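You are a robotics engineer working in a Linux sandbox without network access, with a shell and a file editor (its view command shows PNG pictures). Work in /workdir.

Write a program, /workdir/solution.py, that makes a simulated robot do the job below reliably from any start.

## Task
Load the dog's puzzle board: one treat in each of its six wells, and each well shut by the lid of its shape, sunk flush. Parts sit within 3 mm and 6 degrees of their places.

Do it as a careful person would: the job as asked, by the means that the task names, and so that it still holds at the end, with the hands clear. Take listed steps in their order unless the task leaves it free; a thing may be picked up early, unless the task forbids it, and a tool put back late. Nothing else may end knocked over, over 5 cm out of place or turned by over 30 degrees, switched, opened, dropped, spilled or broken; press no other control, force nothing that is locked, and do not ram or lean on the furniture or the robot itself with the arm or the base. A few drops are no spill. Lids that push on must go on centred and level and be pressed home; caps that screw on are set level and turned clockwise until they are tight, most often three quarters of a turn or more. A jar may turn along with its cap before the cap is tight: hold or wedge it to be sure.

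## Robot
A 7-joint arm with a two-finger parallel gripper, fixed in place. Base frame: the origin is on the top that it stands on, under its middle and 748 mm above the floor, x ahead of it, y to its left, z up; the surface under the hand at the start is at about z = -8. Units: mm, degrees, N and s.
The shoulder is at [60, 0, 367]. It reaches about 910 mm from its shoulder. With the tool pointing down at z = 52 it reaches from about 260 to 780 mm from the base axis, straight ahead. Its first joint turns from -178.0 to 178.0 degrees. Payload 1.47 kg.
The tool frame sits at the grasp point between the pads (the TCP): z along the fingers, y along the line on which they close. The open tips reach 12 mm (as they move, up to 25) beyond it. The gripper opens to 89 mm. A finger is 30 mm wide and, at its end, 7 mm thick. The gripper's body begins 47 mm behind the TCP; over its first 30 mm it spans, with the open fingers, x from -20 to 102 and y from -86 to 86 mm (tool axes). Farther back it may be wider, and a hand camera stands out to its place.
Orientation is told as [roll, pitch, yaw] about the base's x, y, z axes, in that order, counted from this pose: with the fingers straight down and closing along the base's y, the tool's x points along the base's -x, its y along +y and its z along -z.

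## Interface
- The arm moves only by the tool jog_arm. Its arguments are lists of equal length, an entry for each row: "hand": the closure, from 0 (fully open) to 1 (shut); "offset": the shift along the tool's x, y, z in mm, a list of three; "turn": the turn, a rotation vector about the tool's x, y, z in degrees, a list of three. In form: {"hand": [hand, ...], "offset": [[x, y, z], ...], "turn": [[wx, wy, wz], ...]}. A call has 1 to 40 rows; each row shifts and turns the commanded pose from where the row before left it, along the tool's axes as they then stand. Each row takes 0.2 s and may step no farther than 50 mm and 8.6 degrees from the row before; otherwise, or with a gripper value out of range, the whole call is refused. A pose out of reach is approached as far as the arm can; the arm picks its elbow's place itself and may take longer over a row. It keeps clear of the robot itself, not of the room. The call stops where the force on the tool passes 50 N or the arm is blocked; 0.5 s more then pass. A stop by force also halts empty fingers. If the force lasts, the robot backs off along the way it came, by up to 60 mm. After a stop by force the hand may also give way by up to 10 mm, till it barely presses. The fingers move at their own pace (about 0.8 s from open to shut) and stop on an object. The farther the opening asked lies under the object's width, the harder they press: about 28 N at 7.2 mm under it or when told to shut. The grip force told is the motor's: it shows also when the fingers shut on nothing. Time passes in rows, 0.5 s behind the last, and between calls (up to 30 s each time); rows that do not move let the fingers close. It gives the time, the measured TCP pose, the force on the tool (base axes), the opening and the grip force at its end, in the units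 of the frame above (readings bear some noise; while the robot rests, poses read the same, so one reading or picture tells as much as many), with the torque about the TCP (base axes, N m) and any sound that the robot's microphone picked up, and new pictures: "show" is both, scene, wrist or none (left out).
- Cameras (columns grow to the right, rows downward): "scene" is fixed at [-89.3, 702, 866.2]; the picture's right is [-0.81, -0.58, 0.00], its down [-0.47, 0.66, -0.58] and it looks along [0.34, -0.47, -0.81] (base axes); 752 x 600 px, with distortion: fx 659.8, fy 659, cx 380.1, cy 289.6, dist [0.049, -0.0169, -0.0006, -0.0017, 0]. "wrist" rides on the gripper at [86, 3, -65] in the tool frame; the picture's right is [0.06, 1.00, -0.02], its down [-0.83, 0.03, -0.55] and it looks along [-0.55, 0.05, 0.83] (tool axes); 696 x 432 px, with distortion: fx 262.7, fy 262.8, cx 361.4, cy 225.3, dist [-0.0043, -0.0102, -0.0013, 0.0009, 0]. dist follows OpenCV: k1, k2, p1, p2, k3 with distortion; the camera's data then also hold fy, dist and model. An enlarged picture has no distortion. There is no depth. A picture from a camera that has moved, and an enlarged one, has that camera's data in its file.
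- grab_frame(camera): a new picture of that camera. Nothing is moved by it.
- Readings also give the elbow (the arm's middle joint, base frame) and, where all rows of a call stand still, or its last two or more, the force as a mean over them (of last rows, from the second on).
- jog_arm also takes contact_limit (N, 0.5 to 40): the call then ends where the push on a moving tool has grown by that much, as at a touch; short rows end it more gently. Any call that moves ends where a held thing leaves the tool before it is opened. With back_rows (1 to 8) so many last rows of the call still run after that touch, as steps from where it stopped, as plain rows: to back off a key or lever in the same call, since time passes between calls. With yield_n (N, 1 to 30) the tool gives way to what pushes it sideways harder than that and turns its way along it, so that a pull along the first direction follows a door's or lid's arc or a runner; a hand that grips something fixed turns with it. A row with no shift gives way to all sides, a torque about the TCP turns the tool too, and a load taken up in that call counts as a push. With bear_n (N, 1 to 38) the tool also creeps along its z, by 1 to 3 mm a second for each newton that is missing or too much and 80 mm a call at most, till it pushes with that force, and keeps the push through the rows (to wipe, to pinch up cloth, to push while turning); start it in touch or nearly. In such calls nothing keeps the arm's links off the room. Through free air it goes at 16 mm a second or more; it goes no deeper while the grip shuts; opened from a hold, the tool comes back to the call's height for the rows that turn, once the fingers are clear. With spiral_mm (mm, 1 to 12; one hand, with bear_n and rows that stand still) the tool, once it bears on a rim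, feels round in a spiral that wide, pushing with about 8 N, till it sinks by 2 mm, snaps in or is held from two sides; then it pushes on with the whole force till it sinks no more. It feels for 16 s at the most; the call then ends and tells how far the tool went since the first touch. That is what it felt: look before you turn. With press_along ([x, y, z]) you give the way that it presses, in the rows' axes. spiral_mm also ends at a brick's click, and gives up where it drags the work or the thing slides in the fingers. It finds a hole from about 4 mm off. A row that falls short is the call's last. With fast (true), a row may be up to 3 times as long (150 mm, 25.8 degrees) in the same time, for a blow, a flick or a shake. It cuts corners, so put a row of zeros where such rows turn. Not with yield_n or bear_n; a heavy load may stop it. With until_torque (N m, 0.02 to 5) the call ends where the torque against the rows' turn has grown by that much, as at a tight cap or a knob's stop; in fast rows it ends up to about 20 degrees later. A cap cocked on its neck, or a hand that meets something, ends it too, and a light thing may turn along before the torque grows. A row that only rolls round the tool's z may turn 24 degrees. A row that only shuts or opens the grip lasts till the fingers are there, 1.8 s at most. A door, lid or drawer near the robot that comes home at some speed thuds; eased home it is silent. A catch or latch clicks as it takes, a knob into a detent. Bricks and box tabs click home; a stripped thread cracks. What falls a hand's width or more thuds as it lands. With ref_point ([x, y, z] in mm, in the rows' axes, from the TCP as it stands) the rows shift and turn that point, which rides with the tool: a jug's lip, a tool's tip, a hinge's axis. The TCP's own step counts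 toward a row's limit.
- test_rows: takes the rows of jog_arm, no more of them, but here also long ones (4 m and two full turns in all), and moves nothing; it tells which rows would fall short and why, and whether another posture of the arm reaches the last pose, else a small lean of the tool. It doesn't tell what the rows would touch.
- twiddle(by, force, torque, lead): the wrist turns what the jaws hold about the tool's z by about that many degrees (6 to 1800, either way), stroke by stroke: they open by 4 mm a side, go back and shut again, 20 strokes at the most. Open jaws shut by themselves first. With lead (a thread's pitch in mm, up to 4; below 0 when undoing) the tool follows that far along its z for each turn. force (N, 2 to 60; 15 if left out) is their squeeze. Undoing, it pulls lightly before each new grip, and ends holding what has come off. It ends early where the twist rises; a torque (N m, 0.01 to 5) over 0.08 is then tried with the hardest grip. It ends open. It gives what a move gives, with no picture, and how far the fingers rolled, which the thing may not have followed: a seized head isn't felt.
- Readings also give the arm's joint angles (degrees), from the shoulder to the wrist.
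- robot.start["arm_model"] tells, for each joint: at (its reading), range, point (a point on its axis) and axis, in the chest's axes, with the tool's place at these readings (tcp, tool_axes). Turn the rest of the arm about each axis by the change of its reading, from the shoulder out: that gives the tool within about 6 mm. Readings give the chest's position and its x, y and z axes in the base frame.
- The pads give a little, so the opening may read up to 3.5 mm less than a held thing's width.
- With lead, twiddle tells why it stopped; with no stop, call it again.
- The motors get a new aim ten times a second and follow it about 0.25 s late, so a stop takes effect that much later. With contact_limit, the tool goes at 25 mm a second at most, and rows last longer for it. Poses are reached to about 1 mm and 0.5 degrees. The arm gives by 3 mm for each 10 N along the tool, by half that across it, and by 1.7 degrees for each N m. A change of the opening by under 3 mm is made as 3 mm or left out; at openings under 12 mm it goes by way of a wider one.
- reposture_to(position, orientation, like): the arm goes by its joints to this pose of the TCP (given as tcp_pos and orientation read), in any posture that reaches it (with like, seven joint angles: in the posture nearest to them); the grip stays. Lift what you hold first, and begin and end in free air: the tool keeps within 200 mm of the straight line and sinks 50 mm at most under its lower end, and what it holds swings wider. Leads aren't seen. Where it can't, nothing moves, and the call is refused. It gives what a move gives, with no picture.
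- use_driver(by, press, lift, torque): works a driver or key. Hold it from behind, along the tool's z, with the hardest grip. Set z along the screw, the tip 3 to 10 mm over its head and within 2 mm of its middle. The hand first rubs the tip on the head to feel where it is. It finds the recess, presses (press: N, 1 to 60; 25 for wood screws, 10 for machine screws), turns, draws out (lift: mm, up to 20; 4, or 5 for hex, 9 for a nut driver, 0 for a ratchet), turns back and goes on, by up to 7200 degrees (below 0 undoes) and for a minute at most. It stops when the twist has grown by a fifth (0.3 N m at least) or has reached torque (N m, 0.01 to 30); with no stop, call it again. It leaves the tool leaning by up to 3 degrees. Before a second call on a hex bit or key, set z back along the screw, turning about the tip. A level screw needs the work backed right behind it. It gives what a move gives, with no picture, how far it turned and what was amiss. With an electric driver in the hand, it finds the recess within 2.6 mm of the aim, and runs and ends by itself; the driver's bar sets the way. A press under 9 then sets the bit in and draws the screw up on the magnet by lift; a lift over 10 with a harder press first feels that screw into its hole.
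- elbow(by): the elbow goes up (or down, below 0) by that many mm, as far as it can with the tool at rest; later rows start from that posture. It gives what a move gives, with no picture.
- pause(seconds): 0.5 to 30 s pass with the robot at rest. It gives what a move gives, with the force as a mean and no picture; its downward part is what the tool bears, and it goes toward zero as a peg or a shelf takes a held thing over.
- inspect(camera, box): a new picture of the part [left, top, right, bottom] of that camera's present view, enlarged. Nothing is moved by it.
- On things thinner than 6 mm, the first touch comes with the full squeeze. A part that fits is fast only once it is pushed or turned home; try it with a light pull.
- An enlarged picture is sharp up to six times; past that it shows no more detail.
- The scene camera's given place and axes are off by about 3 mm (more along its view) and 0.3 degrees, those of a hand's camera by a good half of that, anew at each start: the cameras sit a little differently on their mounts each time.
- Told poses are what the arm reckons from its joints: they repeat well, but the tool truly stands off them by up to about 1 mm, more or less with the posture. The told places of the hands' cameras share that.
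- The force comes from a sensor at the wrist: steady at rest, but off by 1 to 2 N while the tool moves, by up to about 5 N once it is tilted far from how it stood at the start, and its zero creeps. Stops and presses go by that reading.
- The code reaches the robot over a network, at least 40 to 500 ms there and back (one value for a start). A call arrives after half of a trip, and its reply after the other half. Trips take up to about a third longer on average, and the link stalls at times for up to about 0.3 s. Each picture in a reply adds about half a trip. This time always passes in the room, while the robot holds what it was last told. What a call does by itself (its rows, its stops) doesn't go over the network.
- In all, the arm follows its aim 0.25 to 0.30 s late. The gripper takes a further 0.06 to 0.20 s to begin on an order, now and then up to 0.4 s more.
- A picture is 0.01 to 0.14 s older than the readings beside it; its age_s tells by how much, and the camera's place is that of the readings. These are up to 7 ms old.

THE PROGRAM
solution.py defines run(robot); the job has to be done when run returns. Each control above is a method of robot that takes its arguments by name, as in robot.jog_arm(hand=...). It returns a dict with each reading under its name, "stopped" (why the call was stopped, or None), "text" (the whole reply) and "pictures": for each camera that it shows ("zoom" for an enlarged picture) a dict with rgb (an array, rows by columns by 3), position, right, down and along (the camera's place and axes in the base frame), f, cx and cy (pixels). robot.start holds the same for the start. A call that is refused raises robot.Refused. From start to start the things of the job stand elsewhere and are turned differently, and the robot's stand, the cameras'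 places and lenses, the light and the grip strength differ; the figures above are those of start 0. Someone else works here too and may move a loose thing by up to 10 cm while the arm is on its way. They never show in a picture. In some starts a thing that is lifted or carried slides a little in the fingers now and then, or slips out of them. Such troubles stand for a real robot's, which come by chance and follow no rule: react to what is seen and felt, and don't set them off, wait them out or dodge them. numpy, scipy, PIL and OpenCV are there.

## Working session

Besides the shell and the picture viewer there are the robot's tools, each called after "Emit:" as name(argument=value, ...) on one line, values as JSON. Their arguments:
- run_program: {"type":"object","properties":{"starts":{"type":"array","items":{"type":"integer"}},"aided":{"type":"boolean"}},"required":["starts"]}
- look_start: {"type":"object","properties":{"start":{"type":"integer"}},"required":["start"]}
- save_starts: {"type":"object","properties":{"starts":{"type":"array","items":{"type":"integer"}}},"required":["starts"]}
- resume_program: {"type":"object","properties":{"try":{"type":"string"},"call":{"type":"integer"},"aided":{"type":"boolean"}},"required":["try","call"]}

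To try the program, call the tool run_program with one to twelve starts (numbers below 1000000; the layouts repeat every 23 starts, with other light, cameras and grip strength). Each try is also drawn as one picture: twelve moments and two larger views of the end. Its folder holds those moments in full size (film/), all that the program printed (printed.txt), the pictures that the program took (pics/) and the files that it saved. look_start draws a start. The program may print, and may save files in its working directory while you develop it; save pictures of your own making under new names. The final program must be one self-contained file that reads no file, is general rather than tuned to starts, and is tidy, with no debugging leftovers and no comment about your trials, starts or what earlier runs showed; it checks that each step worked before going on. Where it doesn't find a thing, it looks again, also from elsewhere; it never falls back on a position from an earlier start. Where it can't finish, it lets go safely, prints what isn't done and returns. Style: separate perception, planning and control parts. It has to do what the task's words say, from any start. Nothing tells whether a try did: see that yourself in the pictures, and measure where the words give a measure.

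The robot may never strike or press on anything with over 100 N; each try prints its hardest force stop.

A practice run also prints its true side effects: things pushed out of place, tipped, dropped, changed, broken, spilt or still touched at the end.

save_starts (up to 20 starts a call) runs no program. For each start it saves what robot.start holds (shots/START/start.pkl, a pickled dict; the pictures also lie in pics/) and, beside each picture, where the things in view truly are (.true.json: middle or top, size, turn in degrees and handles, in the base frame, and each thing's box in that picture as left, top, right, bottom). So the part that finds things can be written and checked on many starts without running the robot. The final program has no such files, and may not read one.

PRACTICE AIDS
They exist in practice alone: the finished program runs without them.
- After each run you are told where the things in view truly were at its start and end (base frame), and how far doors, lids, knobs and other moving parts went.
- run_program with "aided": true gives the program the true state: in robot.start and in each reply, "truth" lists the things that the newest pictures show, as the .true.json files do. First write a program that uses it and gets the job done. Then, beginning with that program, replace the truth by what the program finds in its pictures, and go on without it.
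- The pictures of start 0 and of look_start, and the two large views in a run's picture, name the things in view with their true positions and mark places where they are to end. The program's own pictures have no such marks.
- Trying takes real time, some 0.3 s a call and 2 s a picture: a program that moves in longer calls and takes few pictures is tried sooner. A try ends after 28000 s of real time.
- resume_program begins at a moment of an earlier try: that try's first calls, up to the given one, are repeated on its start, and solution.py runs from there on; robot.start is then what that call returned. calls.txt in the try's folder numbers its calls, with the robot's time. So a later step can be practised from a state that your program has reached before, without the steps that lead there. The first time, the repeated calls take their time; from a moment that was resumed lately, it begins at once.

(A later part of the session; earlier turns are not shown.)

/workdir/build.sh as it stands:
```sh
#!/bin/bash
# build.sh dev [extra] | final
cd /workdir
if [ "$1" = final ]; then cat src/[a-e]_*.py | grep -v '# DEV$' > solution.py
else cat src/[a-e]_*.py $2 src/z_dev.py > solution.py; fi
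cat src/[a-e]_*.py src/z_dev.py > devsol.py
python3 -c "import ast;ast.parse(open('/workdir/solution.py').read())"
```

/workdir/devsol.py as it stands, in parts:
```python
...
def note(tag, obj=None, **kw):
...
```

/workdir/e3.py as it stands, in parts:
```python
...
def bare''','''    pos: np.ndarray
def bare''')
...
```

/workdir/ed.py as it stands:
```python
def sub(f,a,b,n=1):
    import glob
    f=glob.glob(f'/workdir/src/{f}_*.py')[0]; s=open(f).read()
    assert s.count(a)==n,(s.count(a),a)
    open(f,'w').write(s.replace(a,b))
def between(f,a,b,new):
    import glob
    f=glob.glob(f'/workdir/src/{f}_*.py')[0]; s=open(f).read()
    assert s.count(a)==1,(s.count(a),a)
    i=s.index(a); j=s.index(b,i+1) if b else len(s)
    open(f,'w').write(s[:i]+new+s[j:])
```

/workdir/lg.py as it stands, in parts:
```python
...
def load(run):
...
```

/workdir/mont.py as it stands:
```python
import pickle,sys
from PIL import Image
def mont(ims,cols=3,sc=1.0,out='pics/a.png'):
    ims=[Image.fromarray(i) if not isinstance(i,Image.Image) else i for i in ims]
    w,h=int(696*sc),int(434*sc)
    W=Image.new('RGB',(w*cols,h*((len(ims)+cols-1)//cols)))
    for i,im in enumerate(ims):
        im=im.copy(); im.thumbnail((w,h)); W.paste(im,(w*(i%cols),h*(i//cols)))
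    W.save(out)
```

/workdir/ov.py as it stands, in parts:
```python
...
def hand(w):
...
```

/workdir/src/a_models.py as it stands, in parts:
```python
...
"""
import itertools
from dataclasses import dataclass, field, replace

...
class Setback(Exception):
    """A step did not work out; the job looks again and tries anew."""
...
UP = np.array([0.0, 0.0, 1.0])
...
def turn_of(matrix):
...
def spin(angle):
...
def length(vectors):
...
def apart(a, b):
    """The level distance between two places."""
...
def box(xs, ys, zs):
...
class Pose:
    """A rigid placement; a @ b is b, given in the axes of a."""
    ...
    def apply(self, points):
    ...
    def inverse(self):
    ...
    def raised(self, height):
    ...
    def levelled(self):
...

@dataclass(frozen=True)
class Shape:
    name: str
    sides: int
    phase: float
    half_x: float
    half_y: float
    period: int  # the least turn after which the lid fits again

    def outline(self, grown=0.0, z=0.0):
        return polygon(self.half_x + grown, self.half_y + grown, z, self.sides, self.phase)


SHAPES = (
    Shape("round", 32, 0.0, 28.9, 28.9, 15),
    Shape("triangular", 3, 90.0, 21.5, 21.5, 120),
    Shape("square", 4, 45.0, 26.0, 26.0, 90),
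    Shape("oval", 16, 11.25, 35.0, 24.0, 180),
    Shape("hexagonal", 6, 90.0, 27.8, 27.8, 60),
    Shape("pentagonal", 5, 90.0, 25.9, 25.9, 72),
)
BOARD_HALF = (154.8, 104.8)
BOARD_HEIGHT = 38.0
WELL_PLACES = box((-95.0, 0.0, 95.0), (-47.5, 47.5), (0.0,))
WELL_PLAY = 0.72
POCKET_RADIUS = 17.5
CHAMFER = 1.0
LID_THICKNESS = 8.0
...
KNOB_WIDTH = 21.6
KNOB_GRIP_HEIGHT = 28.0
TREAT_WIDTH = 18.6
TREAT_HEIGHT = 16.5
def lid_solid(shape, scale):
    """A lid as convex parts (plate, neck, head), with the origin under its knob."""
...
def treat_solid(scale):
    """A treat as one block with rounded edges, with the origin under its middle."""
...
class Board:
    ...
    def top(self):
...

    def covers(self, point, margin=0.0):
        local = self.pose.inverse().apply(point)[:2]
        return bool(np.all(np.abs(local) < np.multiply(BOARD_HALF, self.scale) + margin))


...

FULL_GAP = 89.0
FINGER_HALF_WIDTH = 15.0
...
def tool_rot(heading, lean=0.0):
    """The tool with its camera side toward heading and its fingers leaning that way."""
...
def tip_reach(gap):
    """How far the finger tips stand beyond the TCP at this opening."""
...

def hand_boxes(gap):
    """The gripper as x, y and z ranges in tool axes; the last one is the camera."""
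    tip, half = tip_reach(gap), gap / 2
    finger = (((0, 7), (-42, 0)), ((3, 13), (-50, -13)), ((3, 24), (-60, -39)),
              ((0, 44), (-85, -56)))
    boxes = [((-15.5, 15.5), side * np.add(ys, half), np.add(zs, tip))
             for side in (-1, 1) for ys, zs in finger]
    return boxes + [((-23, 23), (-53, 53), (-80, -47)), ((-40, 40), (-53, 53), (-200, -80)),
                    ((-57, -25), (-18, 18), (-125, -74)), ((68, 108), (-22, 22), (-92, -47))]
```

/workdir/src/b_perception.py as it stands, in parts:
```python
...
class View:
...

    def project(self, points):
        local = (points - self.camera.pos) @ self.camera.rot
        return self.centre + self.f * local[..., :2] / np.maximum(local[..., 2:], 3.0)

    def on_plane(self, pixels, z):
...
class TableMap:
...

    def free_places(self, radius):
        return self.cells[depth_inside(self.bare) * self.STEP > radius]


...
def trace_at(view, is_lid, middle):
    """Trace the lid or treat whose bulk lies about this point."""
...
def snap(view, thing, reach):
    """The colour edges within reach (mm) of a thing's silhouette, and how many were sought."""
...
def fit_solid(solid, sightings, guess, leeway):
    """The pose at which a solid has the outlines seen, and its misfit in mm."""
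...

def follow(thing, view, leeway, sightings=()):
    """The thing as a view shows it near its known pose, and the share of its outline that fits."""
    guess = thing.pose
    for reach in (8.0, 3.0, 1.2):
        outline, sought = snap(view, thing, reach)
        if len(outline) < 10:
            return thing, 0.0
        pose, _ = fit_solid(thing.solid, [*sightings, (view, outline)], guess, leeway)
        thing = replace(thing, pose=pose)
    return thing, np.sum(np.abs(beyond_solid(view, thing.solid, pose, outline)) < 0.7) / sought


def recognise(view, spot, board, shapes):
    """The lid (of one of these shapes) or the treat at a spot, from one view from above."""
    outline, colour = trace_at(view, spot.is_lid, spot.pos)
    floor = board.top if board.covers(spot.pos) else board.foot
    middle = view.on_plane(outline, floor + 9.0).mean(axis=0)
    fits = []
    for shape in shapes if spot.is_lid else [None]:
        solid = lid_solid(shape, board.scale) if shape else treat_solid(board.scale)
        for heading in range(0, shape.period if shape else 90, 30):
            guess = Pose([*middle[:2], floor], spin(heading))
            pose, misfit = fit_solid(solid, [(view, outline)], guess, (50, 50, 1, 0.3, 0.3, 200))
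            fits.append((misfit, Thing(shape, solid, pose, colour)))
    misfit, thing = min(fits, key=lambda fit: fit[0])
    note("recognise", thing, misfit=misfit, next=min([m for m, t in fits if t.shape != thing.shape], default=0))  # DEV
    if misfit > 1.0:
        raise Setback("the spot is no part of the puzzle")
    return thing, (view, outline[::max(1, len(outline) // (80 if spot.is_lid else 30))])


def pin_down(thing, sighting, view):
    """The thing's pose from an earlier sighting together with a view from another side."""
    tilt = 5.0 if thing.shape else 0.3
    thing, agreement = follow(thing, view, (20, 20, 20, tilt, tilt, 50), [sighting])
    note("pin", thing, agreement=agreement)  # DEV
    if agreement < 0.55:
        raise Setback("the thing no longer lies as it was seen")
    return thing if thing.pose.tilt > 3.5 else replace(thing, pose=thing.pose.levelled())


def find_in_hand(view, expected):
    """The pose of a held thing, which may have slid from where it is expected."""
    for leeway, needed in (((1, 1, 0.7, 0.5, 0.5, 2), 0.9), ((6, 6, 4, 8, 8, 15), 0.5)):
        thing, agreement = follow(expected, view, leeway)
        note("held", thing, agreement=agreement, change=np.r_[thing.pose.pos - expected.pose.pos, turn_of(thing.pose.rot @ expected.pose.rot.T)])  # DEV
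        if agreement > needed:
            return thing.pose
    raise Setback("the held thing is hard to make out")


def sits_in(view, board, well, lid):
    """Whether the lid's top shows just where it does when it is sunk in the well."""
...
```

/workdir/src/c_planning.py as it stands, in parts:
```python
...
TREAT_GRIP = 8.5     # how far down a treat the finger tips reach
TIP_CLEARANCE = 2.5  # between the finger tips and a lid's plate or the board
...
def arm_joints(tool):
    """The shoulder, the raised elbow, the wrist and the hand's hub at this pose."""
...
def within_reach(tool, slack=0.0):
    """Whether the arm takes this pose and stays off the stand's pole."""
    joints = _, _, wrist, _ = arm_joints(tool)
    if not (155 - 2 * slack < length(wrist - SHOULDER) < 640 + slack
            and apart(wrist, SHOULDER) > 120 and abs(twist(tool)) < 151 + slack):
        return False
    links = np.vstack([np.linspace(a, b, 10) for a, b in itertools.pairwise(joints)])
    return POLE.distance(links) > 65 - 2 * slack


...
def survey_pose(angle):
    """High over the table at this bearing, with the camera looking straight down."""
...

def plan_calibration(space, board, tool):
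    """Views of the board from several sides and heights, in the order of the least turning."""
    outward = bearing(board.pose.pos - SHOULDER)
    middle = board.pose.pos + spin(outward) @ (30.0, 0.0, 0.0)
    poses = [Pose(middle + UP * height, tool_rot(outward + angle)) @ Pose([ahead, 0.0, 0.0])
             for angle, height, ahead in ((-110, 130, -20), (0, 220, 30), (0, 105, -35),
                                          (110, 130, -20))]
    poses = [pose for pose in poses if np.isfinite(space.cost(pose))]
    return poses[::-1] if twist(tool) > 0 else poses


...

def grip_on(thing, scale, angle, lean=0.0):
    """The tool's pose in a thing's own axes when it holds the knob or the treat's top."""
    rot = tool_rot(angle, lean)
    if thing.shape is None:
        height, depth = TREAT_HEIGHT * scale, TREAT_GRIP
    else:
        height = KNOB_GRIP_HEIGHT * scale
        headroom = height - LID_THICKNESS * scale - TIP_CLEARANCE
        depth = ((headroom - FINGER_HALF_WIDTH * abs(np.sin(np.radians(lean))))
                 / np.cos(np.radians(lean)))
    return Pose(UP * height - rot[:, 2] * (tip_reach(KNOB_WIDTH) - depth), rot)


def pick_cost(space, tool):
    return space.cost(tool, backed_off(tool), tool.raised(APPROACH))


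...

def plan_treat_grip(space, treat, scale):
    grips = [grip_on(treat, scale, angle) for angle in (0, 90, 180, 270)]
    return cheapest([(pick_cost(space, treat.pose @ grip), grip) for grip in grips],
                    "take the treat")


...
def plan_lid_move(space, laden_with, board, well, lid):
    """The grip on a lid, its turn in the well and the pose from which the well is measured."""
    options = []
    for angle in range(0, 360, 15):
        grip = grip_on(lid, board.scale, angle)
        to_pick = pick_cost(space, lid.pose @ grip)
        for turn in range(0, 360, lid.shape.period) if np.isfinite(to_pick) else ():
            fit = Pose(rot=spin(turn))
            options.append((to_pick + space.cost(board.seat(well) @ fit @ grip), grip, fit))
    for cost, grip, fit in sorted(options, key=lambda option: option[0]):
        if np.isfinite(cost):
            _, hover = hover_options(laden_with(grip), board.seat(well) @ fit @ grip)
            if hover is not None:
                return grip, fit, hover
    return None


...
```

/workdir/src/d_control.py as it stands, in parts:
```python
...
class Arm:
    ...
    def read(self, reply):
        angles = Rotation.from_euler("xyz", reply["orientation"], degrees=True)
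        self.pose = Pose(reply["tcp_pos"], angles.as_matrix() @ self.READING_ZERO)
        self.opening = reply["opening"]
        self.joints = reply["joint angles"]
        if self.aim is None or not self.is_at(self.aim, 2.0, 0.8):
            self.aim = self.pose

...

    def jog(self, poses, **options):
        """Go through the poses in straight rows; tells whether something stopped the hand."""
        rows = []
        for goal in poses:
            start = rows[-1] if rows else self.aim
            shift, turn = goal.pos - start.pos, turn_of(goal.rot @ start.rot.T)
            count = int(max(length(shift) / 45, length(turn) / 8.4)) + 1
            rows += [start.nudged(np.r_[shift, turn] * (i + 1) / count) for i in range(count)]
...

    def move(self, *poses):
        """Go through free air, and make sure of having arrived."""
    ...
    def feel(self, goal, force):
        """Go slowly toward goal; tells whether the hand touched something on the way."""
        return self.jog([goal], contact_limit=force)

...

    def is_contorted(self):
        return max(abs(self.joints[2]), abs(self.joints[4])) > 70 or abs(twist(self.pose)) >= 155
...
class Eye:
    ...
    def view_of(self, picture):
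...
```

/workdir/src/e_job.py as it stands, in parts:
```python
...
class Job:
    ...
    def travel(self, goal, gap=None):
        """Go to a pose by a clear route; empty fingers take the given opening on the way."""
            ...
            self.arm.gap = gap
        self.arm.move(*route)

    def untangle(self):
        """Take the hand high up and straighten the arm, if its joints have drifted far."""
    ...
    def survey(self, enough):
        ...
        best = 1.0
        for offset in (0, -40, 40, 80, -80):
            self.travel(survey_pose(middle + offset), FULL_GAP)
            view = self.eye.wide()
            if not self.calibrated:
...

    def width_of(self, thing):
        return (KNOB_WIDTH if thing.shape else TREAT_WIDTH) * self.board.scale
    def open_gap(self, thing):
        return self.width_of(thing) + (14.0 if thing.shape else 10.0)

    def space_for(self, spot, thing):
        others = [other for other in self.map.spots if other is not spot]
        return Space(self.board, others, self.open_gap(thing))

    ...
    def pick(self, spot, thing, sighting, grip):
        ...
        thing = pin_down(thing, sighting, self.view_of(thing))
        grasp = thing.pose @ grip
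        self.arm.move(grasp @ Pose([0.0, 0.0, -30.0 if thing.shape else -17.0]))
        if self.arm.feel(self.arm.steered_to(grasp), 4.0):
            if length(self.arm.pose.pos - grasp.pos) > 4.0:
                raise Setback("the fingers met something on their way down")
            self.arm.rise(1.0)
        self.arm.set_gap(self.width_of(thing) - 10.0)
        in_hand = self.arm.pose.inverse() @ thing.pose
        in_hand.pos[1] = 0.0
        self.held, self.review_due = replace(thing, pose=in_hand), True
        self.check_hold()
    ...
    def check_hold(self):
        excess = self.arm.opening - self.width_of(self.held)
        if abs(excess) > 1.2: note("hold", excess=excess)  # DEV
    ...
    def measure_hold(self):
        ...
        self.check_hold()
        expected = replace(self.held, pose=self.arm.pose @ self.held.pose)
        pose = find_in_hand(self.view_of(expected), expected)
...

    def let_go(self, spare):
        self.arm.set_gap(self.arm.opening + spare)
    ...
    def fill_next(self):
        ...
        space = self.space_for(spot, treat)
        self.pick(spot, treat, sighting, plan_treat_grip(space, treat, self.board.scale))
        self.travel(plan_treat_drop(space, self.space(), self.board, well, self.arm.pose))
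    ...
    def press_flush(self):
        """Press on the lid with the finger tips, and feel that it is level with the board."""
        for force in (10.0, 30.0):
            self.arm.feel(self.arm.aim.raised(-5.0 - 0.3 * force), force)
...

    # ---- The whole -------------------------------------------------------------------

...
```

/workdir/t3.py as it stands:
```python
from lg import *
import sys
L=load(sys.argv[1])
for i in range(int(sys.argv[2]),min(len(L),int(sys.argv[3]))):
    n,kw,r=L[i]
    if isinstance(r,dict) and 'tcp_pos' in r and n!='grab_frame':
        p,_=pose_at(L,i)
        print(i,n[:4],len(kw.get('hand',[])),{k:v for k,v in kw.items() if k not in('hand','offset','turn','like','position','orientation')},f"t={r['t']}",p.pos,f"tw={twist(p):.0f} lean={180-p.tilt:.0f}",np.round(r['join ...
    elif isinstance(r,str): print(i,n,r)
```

View /workdir/pics/a.png

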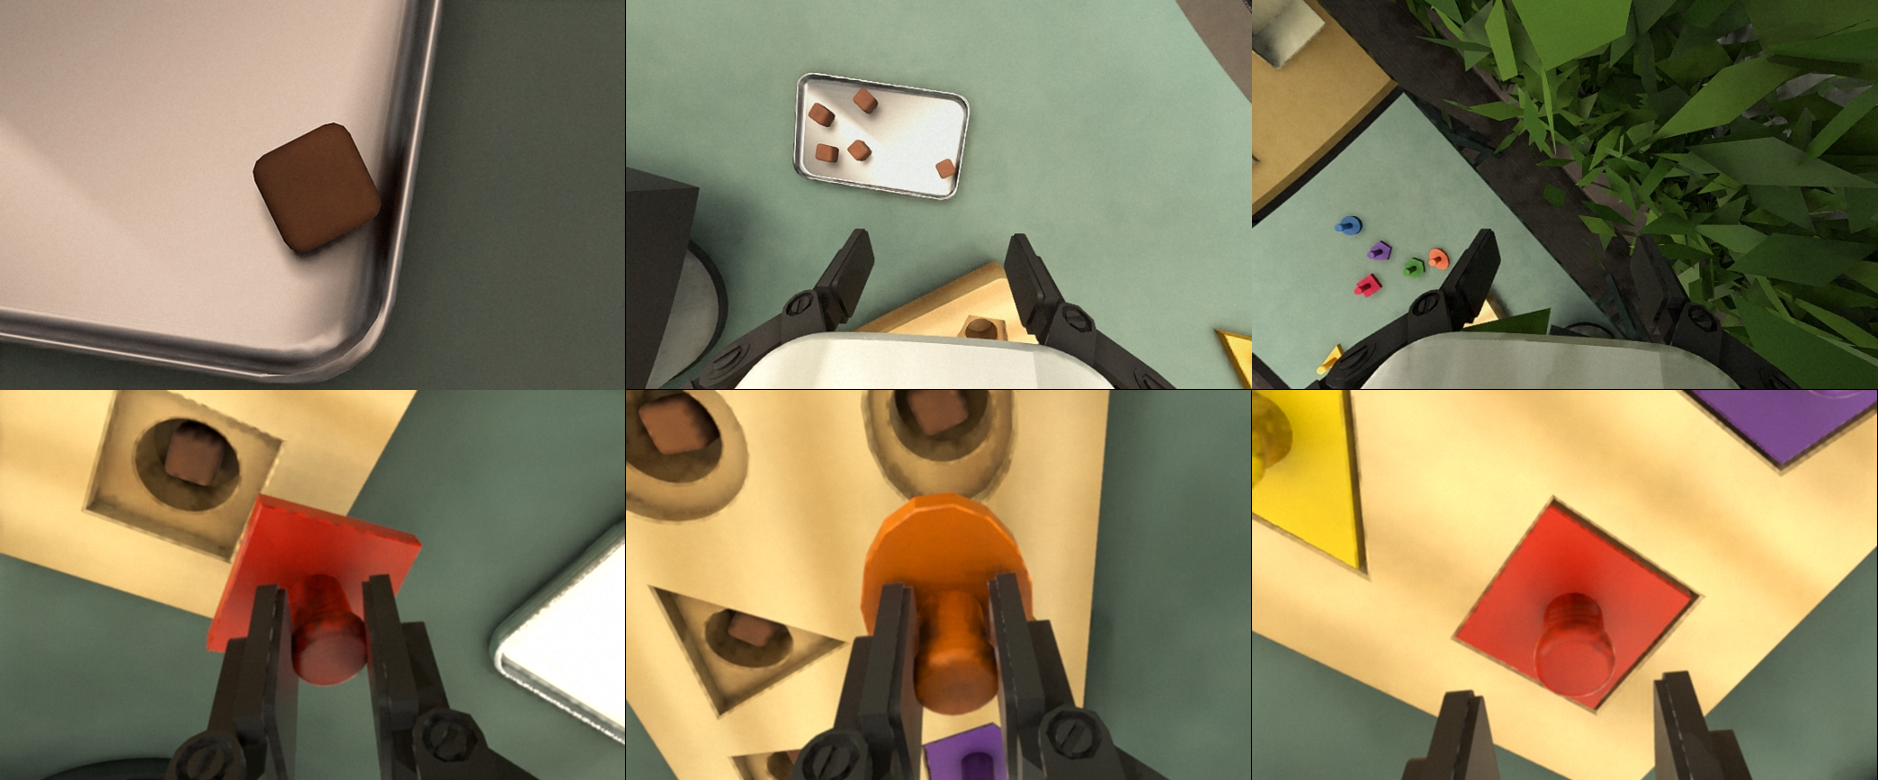

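```bash
cd /workdir; cat > e4.py <<'E'
from ed import *
# models
between('a','@dataclass\nclass Thing:','FULL_GAP = ','''@dataclass
class Thing:
    """A measured loose part; shape is None for a treat."""
    shape: Shape
    scale: float
    pose: Pose
    colour: np.ndarray
    sunk: bool = False  # a lid that lies in a well, which hides the sides of its plate

    @property
    def solid(self):
        if self.shape is None:
            return treat_solid(self.scale)
        hidden = LID_THICKNESS / 2 if self.sunk else 0.0
        return [part[part[:, 2] > hidden] for part in lid_solid(self.shape, self.scale)]

    @property
    def width(self):
        """Where the fingers take it."""
        return (KNOB_WIDTH if self.shape else TREAT_WIDTH) * self.scale

    @property
    def open_gap(self):
        return self.width + (14.0 if self.shape else 10.0)


''')
sub('a','''def hand_boxes(gap):''','''def tip_height(tool, gap):
    """The height of the finger tips' lowest corner."""
    x, y = FINGER_HALF_WIDTH, gap / 2 + 7.0
    return tool.apply(box((-x, x), (-y, y), (tip_reach(gap),)))[:, 2].min()


def hand_boxes(gap):''')
sub('a','''    def covers(self, point, margin=0.0):''','''    def ground(self, point):
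        """The height of the board or the table under a point."""
        return self.top if self.covers(point) else self.foot

    def covers(self, point, margin=0.0):''')
sub('a','import itertools\n','import copy\nimport itertools\n')
# perception
sub('b','''    def project(self, points):''','''    def in_axes_of(self, frame):
        view = copy.copy(self)
        view.camera = frame.inverse() @ self.camera
        return view

    def project(self, points):''')
sub('b','''    def free_places(self, radius):''','''    def is_table(self, place):
        return self.bare[apart(self.cells, place) < 200].mean() > 0.45

    def free_places(self, radius):''')
between('b','def recognise',None,'''def recognise(view, spot, board, shapes):
    """The lid (of one of these shapes) or the treat at a spot, from one view from above."""
    outline, colour = trace_at(view, spot.is_lid, spot.pos)
    ground = board.ground(spot.pos)
    middle = view.on_plane(outline, ground + 9.0).mean(axis=0)
    leeway = (50, 50, 1, 0.3, 0.3, 200)
    fits = []
    for shape in shapes if spot.is_lid else [None]:
        for heading in range(0, shape.period if shape else 90, 30):
            thing = Thing(shape, board.scale, Pose([*middle[:2], ground], spin(heading)), colour)
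            thing.pose, misfit = fit_solid(thing.solid, [(view, outline)], thing.pose, leeway)
            fits.append((misfit, thing))
    misfit, thing = min(fits, key=lambda fit: fit[0])
    thing, agreement = follow(thing, view, leeway, reaches=(3.0, 1.2))
    note("recognise", thing, agreement=agreement, misfit=misfit, next=min([m for m, t in fits if t.shape != thing.shape], default=0))  # DEV
    if agreement < (0.7 if spot.is_lid else 0.55):
        raise Setback("the spot is no part of the puzzle")
    outline, _ = snap(view, thing, 1.2)
    # One view tells little of the height, but nothing lies under the ground.
    thing.pose = thing.pose.raised(max(0.0, ground - thing.pose.pos[2]))
    thing.sunk = any(well.shape == thing.shape and sits_in(view, board, well, thing)
                     for well in board.wells if apart(board.seat(well).pos, spot.pos) < 20)
    return thing, (view, outline[::3])


def pin_down(thing, sighting, view):
    """The thing's pose from an earlier sighting together with a view from another side."""
    tilt = 5.0 if thing.shape else 0.3
    thing, agreement = follow(thing, view, (20, 20, 20, tilt, tilt, 50), [sighting])
    note("pin", thing, agreement=agreement)  # DEV
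    if agreement < 0.5:
        raise Setback("the thing no longer lies as it was seen")
    return thing if thing.pose.tilt > 3.5 else replace(thing, pose=thing.pose.levelled())


def find_in_hand(view, tool, held):
    """A held thing as it sits now; it may have slid, or swung between the pads."""
    for leeway, needed in (((1.5, 0.7, 1, 0.5, 3, 2), 0.95), ((8, 1, 8, 1, 15, 10), 0.5)):
        thing, agreement = follow(held, view.in_axes_of(tool), leeway)
        note("held", replace(thing, pose=tool @ thing.pose), agreement=agreement, change=np.r_[thing.pose.pos - held.pose.pos, turn_of(thing.pose.rot @ held.pose.rot.T)])  # DEV
        if agreement > needed:
            return thing
    raise Setback("the held thing is hard to make out")


def sits_in(view, board, well, lid):
    """Whether the lid's top shows just where it does when it is sunk in the well."""
    seat = board.seat(well)
    seen, agreement = follow(replace(lid, pose=seat, sunk=True), view,
                             (3, 3, 0.001, 0.001, 0.001, 2), reaches=(4.0, 1.2))
    offset = seat.inverse() @ seen.pose
    note("sits", well=well.shape.name, agreement=agreement, off=offset.pos, turn=turn_of(offset.rot))  # DEV
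    return agreement > 0.6 and length(offset.pos) < 2.5 and abs(offset.heading) < 6.0

''')
sub('b','''def follow(thing, view, leeway, sightings=()):''','''def follow(thing, view, leeway, sightings=(), reaches=(9.0, 3.0, 1.2)):''')
sub('b','for reach in (8.0, 3.0, 1.2):','for reach in reaches:')
# planning
sub('c','155 - 2 * slack <','138 - slack <')
sub('c','''def plan_calibration''','''def plan_survey(table_map, middle):
    """Survey poses to either side of a bearing, as far round as the table is seen to reach."""
    yield survey_pose(middle)
    for side in (-1, 1):
        reached = 0
        while reached < 80:
            farther = [reached + step for step in (40, 30, 20)
                       if table_map.is_table(survey_pose(middle + side * (reached + step)).pos)]
            if not farther:
                break
            reached = farther[0]
            yield survey_pose(middle + side * reached)


def plan_calibration''')
between('c','def grip_on','def pick_cost','''def grip_on(thing, angle, lean=0.0):
    """The tool's pose in a thing's own axes when it holds the knob or the treat's top."""
    rot = tool_rot(angle, lean)
    if thing.shape is None:
        height, depth = TREAT_HEIGHT * thing.scale, TREAT_GRIP
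    else:
        height = KNOB_GRIP_HEIGHT * thing.scale
        headroom = height - LID_THICKNESS * thing.scale - TIP_CLEARANCE
        depth = ((headroom - FINGER_HALF_WIDTH * abs(np.sin(np.radians(lean))))
                 / np.cos(np.radians(lean)))
    return Pose(UP * height - rot[:, 2] * (tip_reach(thing.width) - depth), rot)


''')
sub('c','def plan_treat_grip(space, treat, scale):\n    grips = [grip_on(treat, scale, angle)','def plan_treat_grip(space, treat):\n    grips = [grip_on(treat, angle)')
sub('c','grip_on(lid, board.scale, ','grip_on(lid, ',3)
# control
sub('d','''    def jog(self, poses, **options):
        """Go through the poses in straight rows; tells whether something stopped the hand."""''','''    def jog(self, poses, stride=45.0, **options):
        """Go through the poses, stride mm to a row; tells whether something stopped the hand."""''')
sub('d','length(shift) / 45,','length(shift) / stride,')
sub('d','''self.jog([goal], contact_limit=force)''','''self.jog([goal], stride=1.5, contact_limit=force)''')
sub('d','''        self.joints = reply["joint angles"]
''','''        self.joints = reply["joint angles"]
        self.elbow = np.array(reply["elbow"])
''')
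sub('d','''    def is_contorted''','''    def raise_elbow(self):
        """Swing the elbow back up if it has sagged to one side."""
        sag = arm_joints(self.pose)[1] - self.elbow
        if length(sag) > 100:
            self.read(self.robot.elbow(by=float(max(sag[2], 0.0) + 10.0)))
            note("elbow", before=sag, after=arm_joints(self.pose)[1] - self.elbow, joints=self.joints)  # DEV

    def is_contorted''')
# job
sub('e','''        self.arm.move(*route)
''','''        self.arm.move(*route)
        self.arm.raise_elbow()
''')
sub('e','''        for offset in (0, -40, 40, 80, -80):
            self.travel(survey_pose(middle + offset), FULL_GAP)
''','''        for pose in plan_survey(self.map, middle):
            self.travel(pose, FULL_GAP)
''')
between('e','    def width_of','    def space_for','')
sub('e','self.open_gap(thing)','thing.open_gap',2)
sub('e','self.width_of(thing)','thing.width')
sub('e','self.width_of(self.held)','self.held.width')
sub('e','''        grasp = thing.pose @ grip
''','''        grasp = thing.pose @ grip
        too_low = self.board.ground(thing.pose.pos) + 1.0 - tip_height(grasp, thing.width)
        grasp = grasp.raised(max(0.0, too_low))
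''')
sub('e','''                raise Setback("the fingers met something on their way down")
''','''                raise Setback("the fingers met something on their way down")
            note("early touch", err=self.arm.pose.pos - grasp.pos)  # DEV
''')
sub('e','replace(thing, pose=in_hand), True','replace(thing, pose=in_hand, sunk=False), True')
between('e','        expected = replace(self.held, pose=self.arm.pose','    def let_go','''        view = self.view_of(replace(self.held, pose=self.arm.pose @ self.held.pose))
        self.held = find_in_hand(view, self.arm.pose, self.held)

''')
sub('e','plan_treat_grip(space, treat, self.board.scale)','plan_treat_grip(space, treat)')
between('e','        for force in (10.0, 30.0):','    # ---- The whole','''        def proud():
            return tip_height(self.arm.pose, self.arm.opening) - self.board.top

        for force in (8.0, 25.0):
            self.arm.feel(self.arm.aim.raised(-proud() - 0.4 * force), force)
            note("flush", proud=proud())  # DEV
            if proud() < 1.8:
                return
        raise Setback("the lid stands proud of the board")

''')
E
python3 e4.py; ./build.sh dev
cat > brief.py <<'E'
"""Summarise notes: only what is unusual."""
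import sys,re,glob,numpy as np
def vec(s,k):
    m=re.search(re.escape(k)+r'\[([^\]]*)\]',s); return np.array(m.group(1).split(),float) if m else None
def num(s,k):
    m=re.search(re.escape(k)+r'(-?[\d.]+)',s); return float(m.group(1)) if m else None
for f in sorted(glob.glob(f'runs/{int(sys.argv[1]):03d}_start{sys.argv[2] if len(sys.argv)>2 else "*"}/notes.txt')):
    print('==',f); el=0
    for s in open(f):
        s=s.rstrip(); tag=s.split('] ',1)[-1].split(' ')[0] if s.startswith('[') else ''
        a=num(s,'agreement='); e=vec(s,'ERR '); show=True
        if tag in('map','survey','line'): show=False
        elif tag=='elbow': show=False; el+=1
        elif tag=='spot_board': show=num(s,'score=')<1.5
        elif tag=='find_board': show=a<.85
        elif tag=='recognise': show=a<.8 or (e is not None and abs(e[:2]).max()>2.5) or 0<num(s,'next=')<num(s,'misfit=')+.5
        elif tag=='pin': show=a<.7 or (e is not None and abs(e).max()>2.5) or num(s,'tilt=')>3
        elif tag=='held': show=a<.8 or (e is not None and abs(e).max()>2.5) or abs(vec(s,'change=')).max()>2.5
        elif tag=='sight_well': show=a<.8 or abs(vec(s,'change=')).max()>2
        elif tag=='drop': show=abs(vec(s,'err=')).max()>1.5
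        elif tag=='pocket': show=not(num(s,'ruddy=')<20 or 280<num(s,'ruddy=')<480) or num(s,'ledge=')>30
        elif tag=='lowered': show=num(s,'force=')>8 or vec(s,'err=')[2]>1.2
        elif tag=='flush': show=abs(num(s,'proud='))>1
        elif tag=='sits': show=a<.85 or abs(vec(s,'off=')).max()>1.5 or abs(vec(s,'turn=')).max()>3
        if show: print(re.sub(r' +',' ',s)[:230])
    print('elbow raised',el)
E
```

```text
(no output)
```

Emit:
run_program(starts=[1,2,7,8], aided=true)

```text
start 1: the program ran to its end; ended at 550 s after 283 calls; force stops 1, the hardest at 100 N; side effects: none; picture: runs/008_start1/film.png
truly, at the start (base frame, mm): dog puzzle board middle [371.0, -93.0, 15.0], turned 135.0 degrees; dog treat middle [147.0, -305.0, 7.0], turned -134.0 degrees; round lid middle [633.0, -90.0, 13.0], turned -63.0 degrees; dog treat middle [156.0, -345.0, 7.0], turned 73.0 degrees; triangular lid middle [536.0, 170.0, 13.0], turned -35.0 degrees; dog treat middle [94.0, -408.0, 7.0], turned -162.0 degrees; square lid middle [539.0, 13.0, 13.0], turned 48.0 degrees; dog treat middle [220.0, -354.0, 7.0], turned -145.0 degrees; oval lid middle [611.0, 58.0, 13.0], turned 63.0 degrees; dog treat middle [188.0, -368.0, 7.0], turned 135.0 degrees; hexagonal lid middle [848.0, 37.0, 13.0], turned -78.0 degrees; dog treat middle [141.0, -400.0, 7.0], turned 138.0 degrees; pentagonal lid middle [717.0, -223.0, 13.0], turned 135.0 degrees
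truly, at the end (base frame, mm): dog puzzle board middle [371.0, -94.0, 15.0], turned 135.0 degrees; round lid middle [480.0, -130.0, 45.0], turned -62.0 degrees; triangular lid middle [419.0, -60.0, 45.0], turned -105.0 degrees; square lid middle [335.0, 15.0, 45.0], turned 45.0 degrees; oval lid middle [407.0, -201.0, 45.0], turned -45.0 degrees; hexagonal lid middle [336.0, -130.0, 45.0], turned -105.0 degrees; pentagonal lid middle [262.0, -60.0, 45.0], turned 135.0 degrees
Done: each of the six wells holds a treat and is shut by its lid.
cpu 23s

start 2: the program ran to its end; ended at 562 s after 289 calls; force stops 0; side effects: none; picture: runs/008_start2/film.png
truly, at the start (base frame, mm): dog puzzle board middle [409.0, 26.0, 14.0], turned 47.0 degrees; dog treat middle [317.0, 358.0, 8.0], turned 163.0 degrees; round lid middle [801.0, -199.0, 12.0], turned 157.0 degrees; dog treat middle [227.0, 344.0, 8.0], turned 154.0 degrees; triangular lid middle [737.0, 195.0, 12.0], turned -169.0 degrees; dog treat middle [182.0, 314.0, 8.0], turned -108.0 degrees; square lid middle [703.0, -33.0, 12.0], turned -129.0 degrees; dog treat middle [337.0, 300.0, 8.0], turned 134.0 degrees; oval lid middle [514.0, -173.0, 12.0], turned 143.0 degrees; dog treat middle [235.0, 289.0, 8.0], turned -121.0 degrees; hexagonal lid middle [582.0, -123.0, 12.0], turned -155.0 degrees; dog treat middle [198.0, 274.0, 8.0], turned 96.0 degrees; pentagonal lid middle [692.0, -147.0, 12.0], turned 125.0 degrees; treat tray middle [252.0, 309.0, 1.0], turned -170.0 degrees
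truly, at the end (base frame, mm): dog puzzle board middle [409.0, 26.0, 14.0], turned 47.0 degrees; round lid middle [380.0, -78.0, 43.0], turned -179.0 degrees; triangular lid middle [443.0, -17.0, 43.0], turned 168.0 degrees; square lid middle [511.0, 66.0, 43.0], turned -133.0 degrees; oval lid middle [308.0, -12.0, 43.0], turned -133.0 degrees; hexagonal lid middle [374.0, 60.0, 43.0], turned -133.0 degrees; pentagonal lid middle [436.0, 130.0, 43.0], turned 119.0 degrees; treat tray middle [251.0, 310.0, 1.0], turned -170.0 degrees
Done: each of the six wells holds a treat and is shut by its lid.
cpu 25s

start 7: the program ran to its end; ended at 479 s after 279 calls; force stops 0; side effects: none; picture: runs/008_start7/film.png
truly, at the start (base frame, mm): dog puzzle board middle [501.0, 44.0, 18.0], turned 156.0 degrees; dog treat middle [306.0, -87.0, 12.0], turned -125.0 degrees; round lid middle [882.0, 123.0, 16.0], turned -112.0 degrees; dog treat middle [242.0, -144.0, 12.0], turned 99.0 degrees; triangular lid middle [551.0, 281.0, 16.0], turned -156.0 degrees; dog treat middle [194.0, -174.0, 12.0], turned -79.0 degrees; square lid middle [734.0, -10.0, 16.0], turned 164.0 degrees; dog treat middle [328.0, -167.0, 12.0], turned -166.0 degrees; oval lid middle [796.0, 270.0, 16.0], turned -2.0 degrees; dog treat middle [285.0, -164.0, 12.0], turned 53.0 degrees; hexagonal lid middle [653.0, 155.0, 16.0], turned 169.0 degrees; dog treat middle [241.0, -204.0, 12.0], turned 107.0 degrees; pentagonal lid middle [688.0, 260.0, 16.0], turned -160.0 degrees
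truly, at the end (base frame, mm): dog puzzle board middle [501.0, 44.0, 18.0], turned 156.0 degrees; round lid middle [605.0, 48.0, 45.0], turned -100.0 degrees; triangular lid middle [517.0, 78.0, 45.0], turned 156.0 degrees; square lid middle [435.0, 126.0, 45.0], turned 156.0 degrees; oval lid middle [568.0, -37.0, 45.0], turned -24.0 degrees; hexagonal lid middle [482.0, 1.0, 45.0], turned 156.0 degrees; pentagonal lid middle [399.0, 38.0, 45.0], turned -132.0 degrees; treat tray middle [259.0, -154.0, 5.0], turned -149.0 degrees
Done: each of the six wells holds a treat and is shut by its lid.
cpu 22s

start 8: the program ran to its end; ended at 534 s after 309 calls; force stops 0; side effects: none; picture: runs/008_start8/film.png
truly, at the start (base frame, mm): dog puzzle board middle [155.0, 348.0, 18.0], turned -54.0 degrees; dog treat middle [318.0, 170.0, 11.0], turned 101.0 degrees; round lid middle [-118.0, 581.0, 16.0], turned 106.0 degrees; dog treat middle [357.0, 96.0, 11.0], turned 119.0 degrees; triangular lid middle [279.0, 731.0, 16.0], turned -17.0 degrees; dog treat middle [395.0, 60.0, 11.0], turned -4.0 degrees; square lid middle [43.0, 546.0, 16.0], turned 3.0 degrees; dog treat middle [385.0, 164.0, 11.0], turned 133.0 degrees; oval lid middle [-110.0, 464.0, 16.0], turned 66.0 degrees; dog treat middle [425.0, 116.0, 11.0], turned 81.0 degrees; hexagonal lid middle [-140.0, 284.0, 16.0], turned 64.0 degrees; dog treat middle [430.0, 71.0, 11.0], turned 78.0 degrees; pentagonal lid middle [107.0, 648.0, 16.0], turned -119.0 degrees
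truly, at the end (base frame, mm): dog puzzle board middle [155.0, 348.0, 18.0], turned -54.0 degrees; round lid middle [53.0, 400.0, 47.0], turned 72.0 degrees; triangular lid middle [123.0, 325.0, 47.0], turned -54.0 degrees; square lid middle [175.0, 236.0, 47.0], turned -54.0 degrees; oval lid middle [136.0, 461.0, 47.0], turned 126.0 degrees; hexagonal lid middle [196.0, 379.0, 47.0], turned 6.0 degrees; pentagonal lid middle [258.0, 296.0, 47.0], turned -126.0 degrees; treat tray middle [387.0, 121.0, 4.0], turned -70.0 degrees
Done: each of the six wells holds a treat and is shut by its lid.
cpu 26s
```

```bash
cd /workdir; python3 brief.py 8 | head -120
```

```text
== runs/008_start1/notes.txt
[21 t=51] calibrate [371.26 -93.34 35.3 ] h=135.28 k=1.0734 TRUE [371.0, -93.0] [-5.0, 35.0] 135.0 1.0677 agreement=0.99 mount=[ 0.29 -0.39 3.22 -0.13 0.44 -0.28] rise=2.30 n=4
[64 t=138] pin dog treat [ 139.94 -400.12 0.99] h=49.4 tilt=0.1 ERR [-1.07 -0.12 2.84] 1.4 truetilt 0 agreement=0.91
[103 t=215] pin dog treat [ 219.3 -355.17 1.51] h=35.7 tilt=0.0 ERR [-0.71 -1.17 3.37] 0.7 truetilt 0 agreement=0.77
[152 t=310] held square [294.6 3.47 75.14] h=44.6 tilt=3.0 ERR [-0.49 -0.29 -0.85] -0.4 truetilt 0 agreement=0.97 change=[-0.8 -0.16 -1.06 0. -3.07 0.87]
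[153 t=310] pocket well=square ruddy=257 foreign=257 ledge=0
[193 t=382] held oval [ 398.48 -162.05 74.22] h=-44.2 tilt=3.0 ERR [-0.53 0.01 -0.77] 0.8 truetilt 3 agreement=0.97 change=[-0.78 -0.89 -0.75 0.63 -3.25 -0.38]
[199 t=391] lowered err=[ 0.23 -0.33 1.53] force=8.00
[200 t=393] lowered err=[ 0.53 -0.13 0.03] force=10.00
[204 t=397] sits well=oval agreement=0.83 off=[ 0.06 -0.35 0. ] turn=[-0. -0. -0.39]
[216 t=422] pocket well=triangular ruddy=371 foreign=371 ledge=99
[242 t=469] STOPPED why=stopped in row 10: the force on the tool passed its limit at 100 N (the readings are from after the stop); the commanded pose is now the measured one
[280 t=545] sits well=hexagonal agreement=1.00 off=[-1.61 0.19 -0. ] turn=[0. 0. 0.09]
[283 t=549] sits well=pentagonal agreement=0.80 off=[-0.6 -0.55 0. ] turn=[ 0. -0. 0.23]
Done: each of the six wells holds a treat and is shut by its lid.
cpu 23s
elbow raised 8
== runs/008_start2/notes.txt
[23 t=56] calibrate [408.93 26.54 34. ] h=47.61 k=1.0160 TRUE [409.0, 26.0] [-5.0, 34.0] 47.0 1.0097 agreement=0.99 mount=[-0.56 3.86 -1.69 0.15 0.12 -0.18] rise=1.00 n=4
[38 t=87] drop err=[-0.03 -0.44 1.58]
[150 t=297] lowered err=[-0.51 -0.59 2.52] force=8.00
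[151 t=298] lowered err=[ 1.09 -0.09 0.12] force=10.00
[168 t=334] held hexagonal [335.94 48.99 73.26] h=48.0 tilt=3.4 ERR [-0.72 0.02 -0.7 ] 1.0 truetilt 4 agreement=1.00 change=[ 0.02 -1.71 -0.4 3.33 -0.03 -0.24]
[289 t=560] sits well=hexagonal agreement=0.83 off=[0.79 0.41 0. ] turn=[ 0. 0. -0.22]
[289 t=560] sits well=pentagonal agreement=0.72 off=[0.82 0.25 0. ] turn=[ 0. -0. 0.32]
Done: each of the six wells holds a treat and is shut by its lid.
cpu 25s
elbow raised 4
== runs/008_start7/notes.txt
[18 t=40] calibrate [501.54 44.09 37. ] h=155.77 k=0.9831 TRUE [501.0, 44.0] [-1.0, 36.0] 156.0 0.9774 agreement=0.99 mount=[-0.79 1.33 2.47 -0. -0.07 0.01] rise=4.00 n=4
[181 t=311] pocket well=triangular ruddy=380 foreign=380 ledge=68
[279 t=478] sits well=round agreement=0.79 off=[-0.1 -0.23 0. ] turn=[-0. 0. 0.16]
Done: each of the six wells holds a treat and is shut by its lid.
cpu 22s
elbow raised 3
== runs/008_start8/notes.txt
[20 t=44] calibrate [154.51 348.66 38.3 ] h=126.48 k=1.0641 TRUE [155.0, 348.0] [-2.0, 38.0] -54.0 1.0581 agreement=0.99 mount=[ 0.31 1.23 3.56 -0.11 -0.04 0.1 ] rise=5.30 n=4
[140 t=236] pocket well=square ruddy=369 foreign=369 ledge=189
Done: each of the six wells holds a treat and is shut by its lid.
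cpu 26s
elbow raised 5
```

```bash
cd /workdir; grep -B8 -A12 STOPPED runs/008_start1/notes.txt | cut -c1-220; python3 t3.py 8_1 226 248; python3 - <<'E'
from lg import *
L=load('8_1'); print(L[242][1]['offset'][0],len(L[242][1]['offset']), L[242][2]['text'])
E
grep -h "elbow" runs/008_*/notes.txt | cut -c1-200
```

```text
[228 t=440] recognise pentagonal [ 718.6  -220.36   -6.23] h=63.9 tilt=0.0 ERR [-0.68  0.29 -1.2 ] 0.9 truetilt 0 agreement=1.00 misfit=0.06 next=1.54
[230 t=444] pin pentagonal [ 718.62 -220.72   -6.61] h=63.7 tilt=0.5 ERR [-0.62 -0.21 -1.59] 0.7 truetilt 0 agreement=1.00
[236 t=460] held pentagonal [ 250.   -122.82   76.42] h=64.1 tilt=0.6 ERR [-1.12 -0.31 -0.55] 0.1 truetilt 0 agreement=1.00 change=[ 0.51  0.43 -0.34  0.11 -0.27 -0.45]
[237 t=460] sight_well agreement=0.96 change=[-0.86  0.41  0.08]
[237 t=460] pocket well=pentagonal ruddy=314 foreign=314 ledge=0
[239 t=463] line up err=[-0.38 -0.25 12.54] turn=[ 0.14  0.14 -0.22]
[240 t=465] line up err=[ 0.42 -0.95 10.74] turn=[-0.14 -0.21 -0.32]
[241 t=466] line up err=[-0.38  0.55 11.14] turn=[-0.23 -0.19  0.28]
[242 t=469] STOPPED why=stopped in row 10: the force on the tool passed its limit at 100 N (the readings are from after the stop); the commanded pose is now the measured one
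[242 t=469] lowered err=[-0.78  0.85  0.24] force=8.00
[244 t=476] flush proud=0.49
[246 t=478] sits well=pentagonal agreement=1.00 off=[-1.42 -1.22 -0.  ] turn=[ 0.   -0.    0.18]
[248 t=484] map L[(847,36)] T[]
[249 t=484] recognise hexagonal [847.61  35.95  -5.34] h=42.0 tilt=0.0 ERR [-0.38 -1.04 -0.3 ] -0.0 truetilt 0 agreement=1.00 misfit=0.09 next=0
[251 t=488] pin hexagonal [847.55  35.65  -5.41] h=41.9 tilt=0.7 ERR [-0.49 -1.13 -0.38] -0.1 truetilt 0 agreement=1.00
[261 t=512] map L[(718,29)] T[]
[262 t=512] recognise hexagonal [718.66  29.5   -5.15] h=-18.2 tilt=0.0 ERR [-0.34 -0.5  -0.11] -0.2 truetilt 0 agreement=1.00 misfit=0.07 next=0
[264 t=517] pin hexagonal [718.7   29.42  -6.07] h=-18.2 tilt=0.4 ERR [-0.18 -0.6  -1.04] -0.2 truetilt 0 agreement=1.00
[270 t=531] held hexagonal [ 296.21 -118.85   77.74] h=-44.5 tilt=0.5 ERR [-0.67  0.06 -0.23] 0.5 truetilt 1 agreement=0.98 change=[ 0.19 -0.1  -0.22 -0.04  0.17 -0.17]
[271 t=531] sight_well agreement=0.98 change=[-0.13  0.02  0.43]
[271 t=531] pocket well=hexagonal ruddy=372 foreign=372 ledge=0
226 jog_ 11 {} t=439.6 [ 679.8 -178.3  126.9] tw=-33 lean=24 [  8  42 -23 105   0  17  41] [292  10 553] 88.4 [0.2, -0.6, 0.0] 
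229 jog_ 8 {} t=444.2 [ 718.2 -221.6   78.7] tw=7 lean=0 [-19  65   1  58   0  57  -7] [331 -93 445] 37.2 [-0.1, -0.1, -0.4] 
231 jog_ 1 {} t=446.6 [ 718.6 -222.3   60.8] tw=7 lean=0 [-19  67   1  57   0  56  -7] [334 -94 433] 37.2 [0.1, 0.2, -0.5] 
232 jog_ 22 {'contact_limit': 4.0} t=451.8 [ 718.6 -219.3   27.4] tw=7 lean=0 [-19  71   0  54  -1  54  -7] [338 -93 410] 37.2 [-0.3, -0.1, -0.2] 
233 jog_ 1 {} t=454.1 [ 718.7 -219.5   27.9] tw=7 lean=0 [-19  71   0  54  -1  54  -7] [339 -93 410] 22.8 [-0.3, 0.0, -0.2] 
234 jog_ 2 {} t=455.4 [ 718.4 -219.5   75.5] tw=7 lean=0 [-19  65   0  58  -1  57  -7] [333 -91 443] 22.8 [-0.4, 0.2, -0.4] 
235 jog_ 16 {} t=459.6 [ 249.6 -122.3  110.6] tw=21 lean=0 [-30 -14  -4 178  -4  17 -19] [ 39   6 664] 22.8 [0.3, 0.2, -0.6] 
238 jog_ 3 {} t=462.1 [261.3 -57.5  76.7] tw=4 lean=0 [-22  -2   6 180  -1   2  -3] [ 98  -9 662] 22.8 [-0.4, 0.3, -0.8] 
239 jog_ 1 {} t=463.3 [260.6 -56.7  73.5] tw=3 lean=0 [-24  -1   8 180  -2   1  -2] [106 -12 661] 22.8 [0.1, -0.1, -0.6] 
240 jog_ 1 {} t=464.9 [261.4 -57.4  71.7] tw=3 lean=1 [-31   1   3 178 -37   0  22] [110 -28 659] 22.8 [-0.3, -0.3, -0.5] 
241 jog_ 1 {} t=466.1 [260.6 -55.9  72.1] tw=4 lean=1 [-31   1   3 178 -38   0  21] [109 -26 658] 22.8 [-0.6, 0.1, -0.4] 
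242 jog_ 10 {'contact_limit': 8.0} t=468.9 [260.2 -55.6  61.2] tw=3 lean=1 [-19   8 -17 173 -70  -3  47] [140 -43 650] 22.8 [-0.7, 0.1, 0.1] STOP
243 jog_ 1 {} t=474.2 [262.9 -56.5  61. ] tw=4 lean=1 [-21   8 -14 173 -66  -2  43] [140 -44 649] 29.2 [0.2, 0.4, -0.6] 
244 jog_ 4 {'contact_limit': 8.0} t=475.7 [262.7 -56.1  60. ] tw=4 lean=1 [-18   9 -16 172 -69  -3  46] [143 -44 648] 29.6 [0.3, -0.1, 8.2] STOP
245 jog_ 2 {} t=477.7 [262.2 -55.9 107.6] tw=4 lean=1 [-11 -17  -8 181 -10  15   2] [ 23  -1 662] 29.2 [-0.3, 0.3, -0.4] 
247 jog_ 19 {} t=483.8 [797.8  37.3 122.6] tw=0 lean=24 [ 5 54 -3 80  5 23 -3] [327  22 497] 88.8 [0.3, 0.5, 0.0] 
[-0.008973165082920787, -0.007572260221614214, 1.3938904217994121] 10 t: 468.9
tcp_pos: [260.2, -55.6, 61.2]
orientation: [0.1, 0.6, 167.9]
ft_force: [-0.7, 0.1, 0.1]
torque: [0.04, -0.24, 0.01]
opening: 22.8
finger_force: 27.6
joint angles: [-18.6, 8.0, -16.6, 172.6, -69.8, -2.6, 46.8]
elbow: [140.9, -43.0, 650.3]
joints allow a turn about the tool's z of: [230.0, -230.0]
chest position: [-0.1, -0.0, 366.9]
chest axes: [[1.0, 0.0, 0.0001], [0.0, 1.0, 0.0], [-0.0001, 0.0, 1.0]]
stops so far: 1, the hardest at 100 N
stopped in row 10: the force on the tool passed its limit at 100 N (the readings are from after the stop); the commanded pose is now the measured one
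[32 t=73] elbow before=[ 50.25 119.28  29.91] after=[17.09 43.55  3.23] joints=[126.5, -16.3, -149.2, 142.0, -20.1, 25.1, -20.3]
[60 t=132] elbow before=[111.88 -22.02  23.47] after=[ 56.05 -11.61   5.29] joints=[26.0, -15.6, -120.2, 150.4, 33.1, 18.8, -108.3]
[80 t=174] elbow before=[113.86 -20.5   23.38] after=[ 51.   -10.83   4.37] joints=[1.7, -11.7, -93.9, 159.0, 38.6, 19.0, -114.8]
[90 t=191] elbow before=[ 95.85 125.29  48.2 ] after=[27.46 45.95  5.26] joints=[-2.6, -17.5, -40.3, 177.5, -36.0, 19.6, -22.2]
[99 t=208] elbow before=[168.48  -0.68  53.34] after=[50.37 -0.08  4.4 ] joints=[32.7, -13.2, -114.3, 153.3, 36.7, 19.2, -111.6]
[141 t=291] elbow before=[-25.27 113.59  18.91] after=[-14.09  67.7    3.78] joints=[-20.3, 20.3, 34.1, 134.0, -63.0, 38.2, 123.9]
[145 t=298] elbow before=[  4.61 139.2   37.57] after=[-0.26 60.13  6.41] joints=[-22.5, 30.8, 22.6, 125.3, -24.5, 28.1, 0.9]
[164 t=330] elbow before=[ 41.18 101.68  25.  ] after=[18.14 46.03  4.19] joints=[-44.0, 29.4, 28.4, 124.4, 22.7, 17.0, -77.7]
[28 t=69] elbow before=[-102.61   84.52   32.06] after=[-38.01  29.1    3.87] joints=[32.0, 25.3, 20.0, 133.7, -21.2, 24.1, -2.9]
[105 t=217] elbow before=[  46.62 -100.04   20.27] after=[ 23.99 -54.78   6.25] joints=[74.4, 14.2, -47.5, 148.9, 27.2, 23.8, 17.5]
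[134 t=267] elbow before=[ 84.99 104.18  35.51] after=[38.07 46.61  6.6 ] joints=[106.0, -22.6, -138.8, 138.5, 25.9, 19.6, -99.7]
[144 t=289] elbow before=[ 48.43 157.15  52.49] after=[ 9.71 52.15  4.5 ] joints=[18.7, -17.3, -40.6, 177.5, -35.2, 19.6, -19.3]
[80 t=149] elbow before=[-80.28 -63.95  55.13] after=[-81.66 -58.59  55.08] joints=[31.5, 30.7, -23.2, 117.6, -160.1, -35.8, 114.8]
[100 t=187] elbow before=[ 10.67 100.59  17.96] after=[ 4.68 54.14  4.85] joints=[-45.2, 15.8, 38.2, 143.8, -22.9, 25.7, -32.0]
[257 t=448] elbow before=[  41.89 -107.62   31.37] after=[ 15.26 -42.62   5.11] joints=[36.8, 37.3, -21.2, 111.0, -9.5, 14.9, 48.3]
[124 t=212] elbow before=[112.37 -14.01  18.98] after=[56.05 -4.14  4.54] joints=[74.0, -48.1, 11.7, 173.0, -1.3, 32.0, 24.7]
[128 t=217] elbow before=[-130.31  -21.43   27.29] after=[-66.17 -10.89   4.45] joints=[74.6, 25.1, 26.4, 126.3, -66.3, 32.2, 108.8]
[132 t=223] elbow before=[-122.23    1.41   33.19] after=[-52.31  -0.73   5.34] joints=[74.0, 38.5, 18.7, 109.4, -20.4, 35.2, 13.2]
[151 t=254] elbow before=[-116.3    -2.79   26.89] after=[-52.75  -0.36   4.95] joints=[59.8, 22.2, 37.6, 135.5, 27.0, 22.3, -99.6]
[200 t=352] elbow before=[109.33 -34.13  29.66] after=[ 39.78 -13.91   4.33] joints=[84.6, 38.9, -15.3, 107.6, 16.2, 35.5, -24.2]
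```

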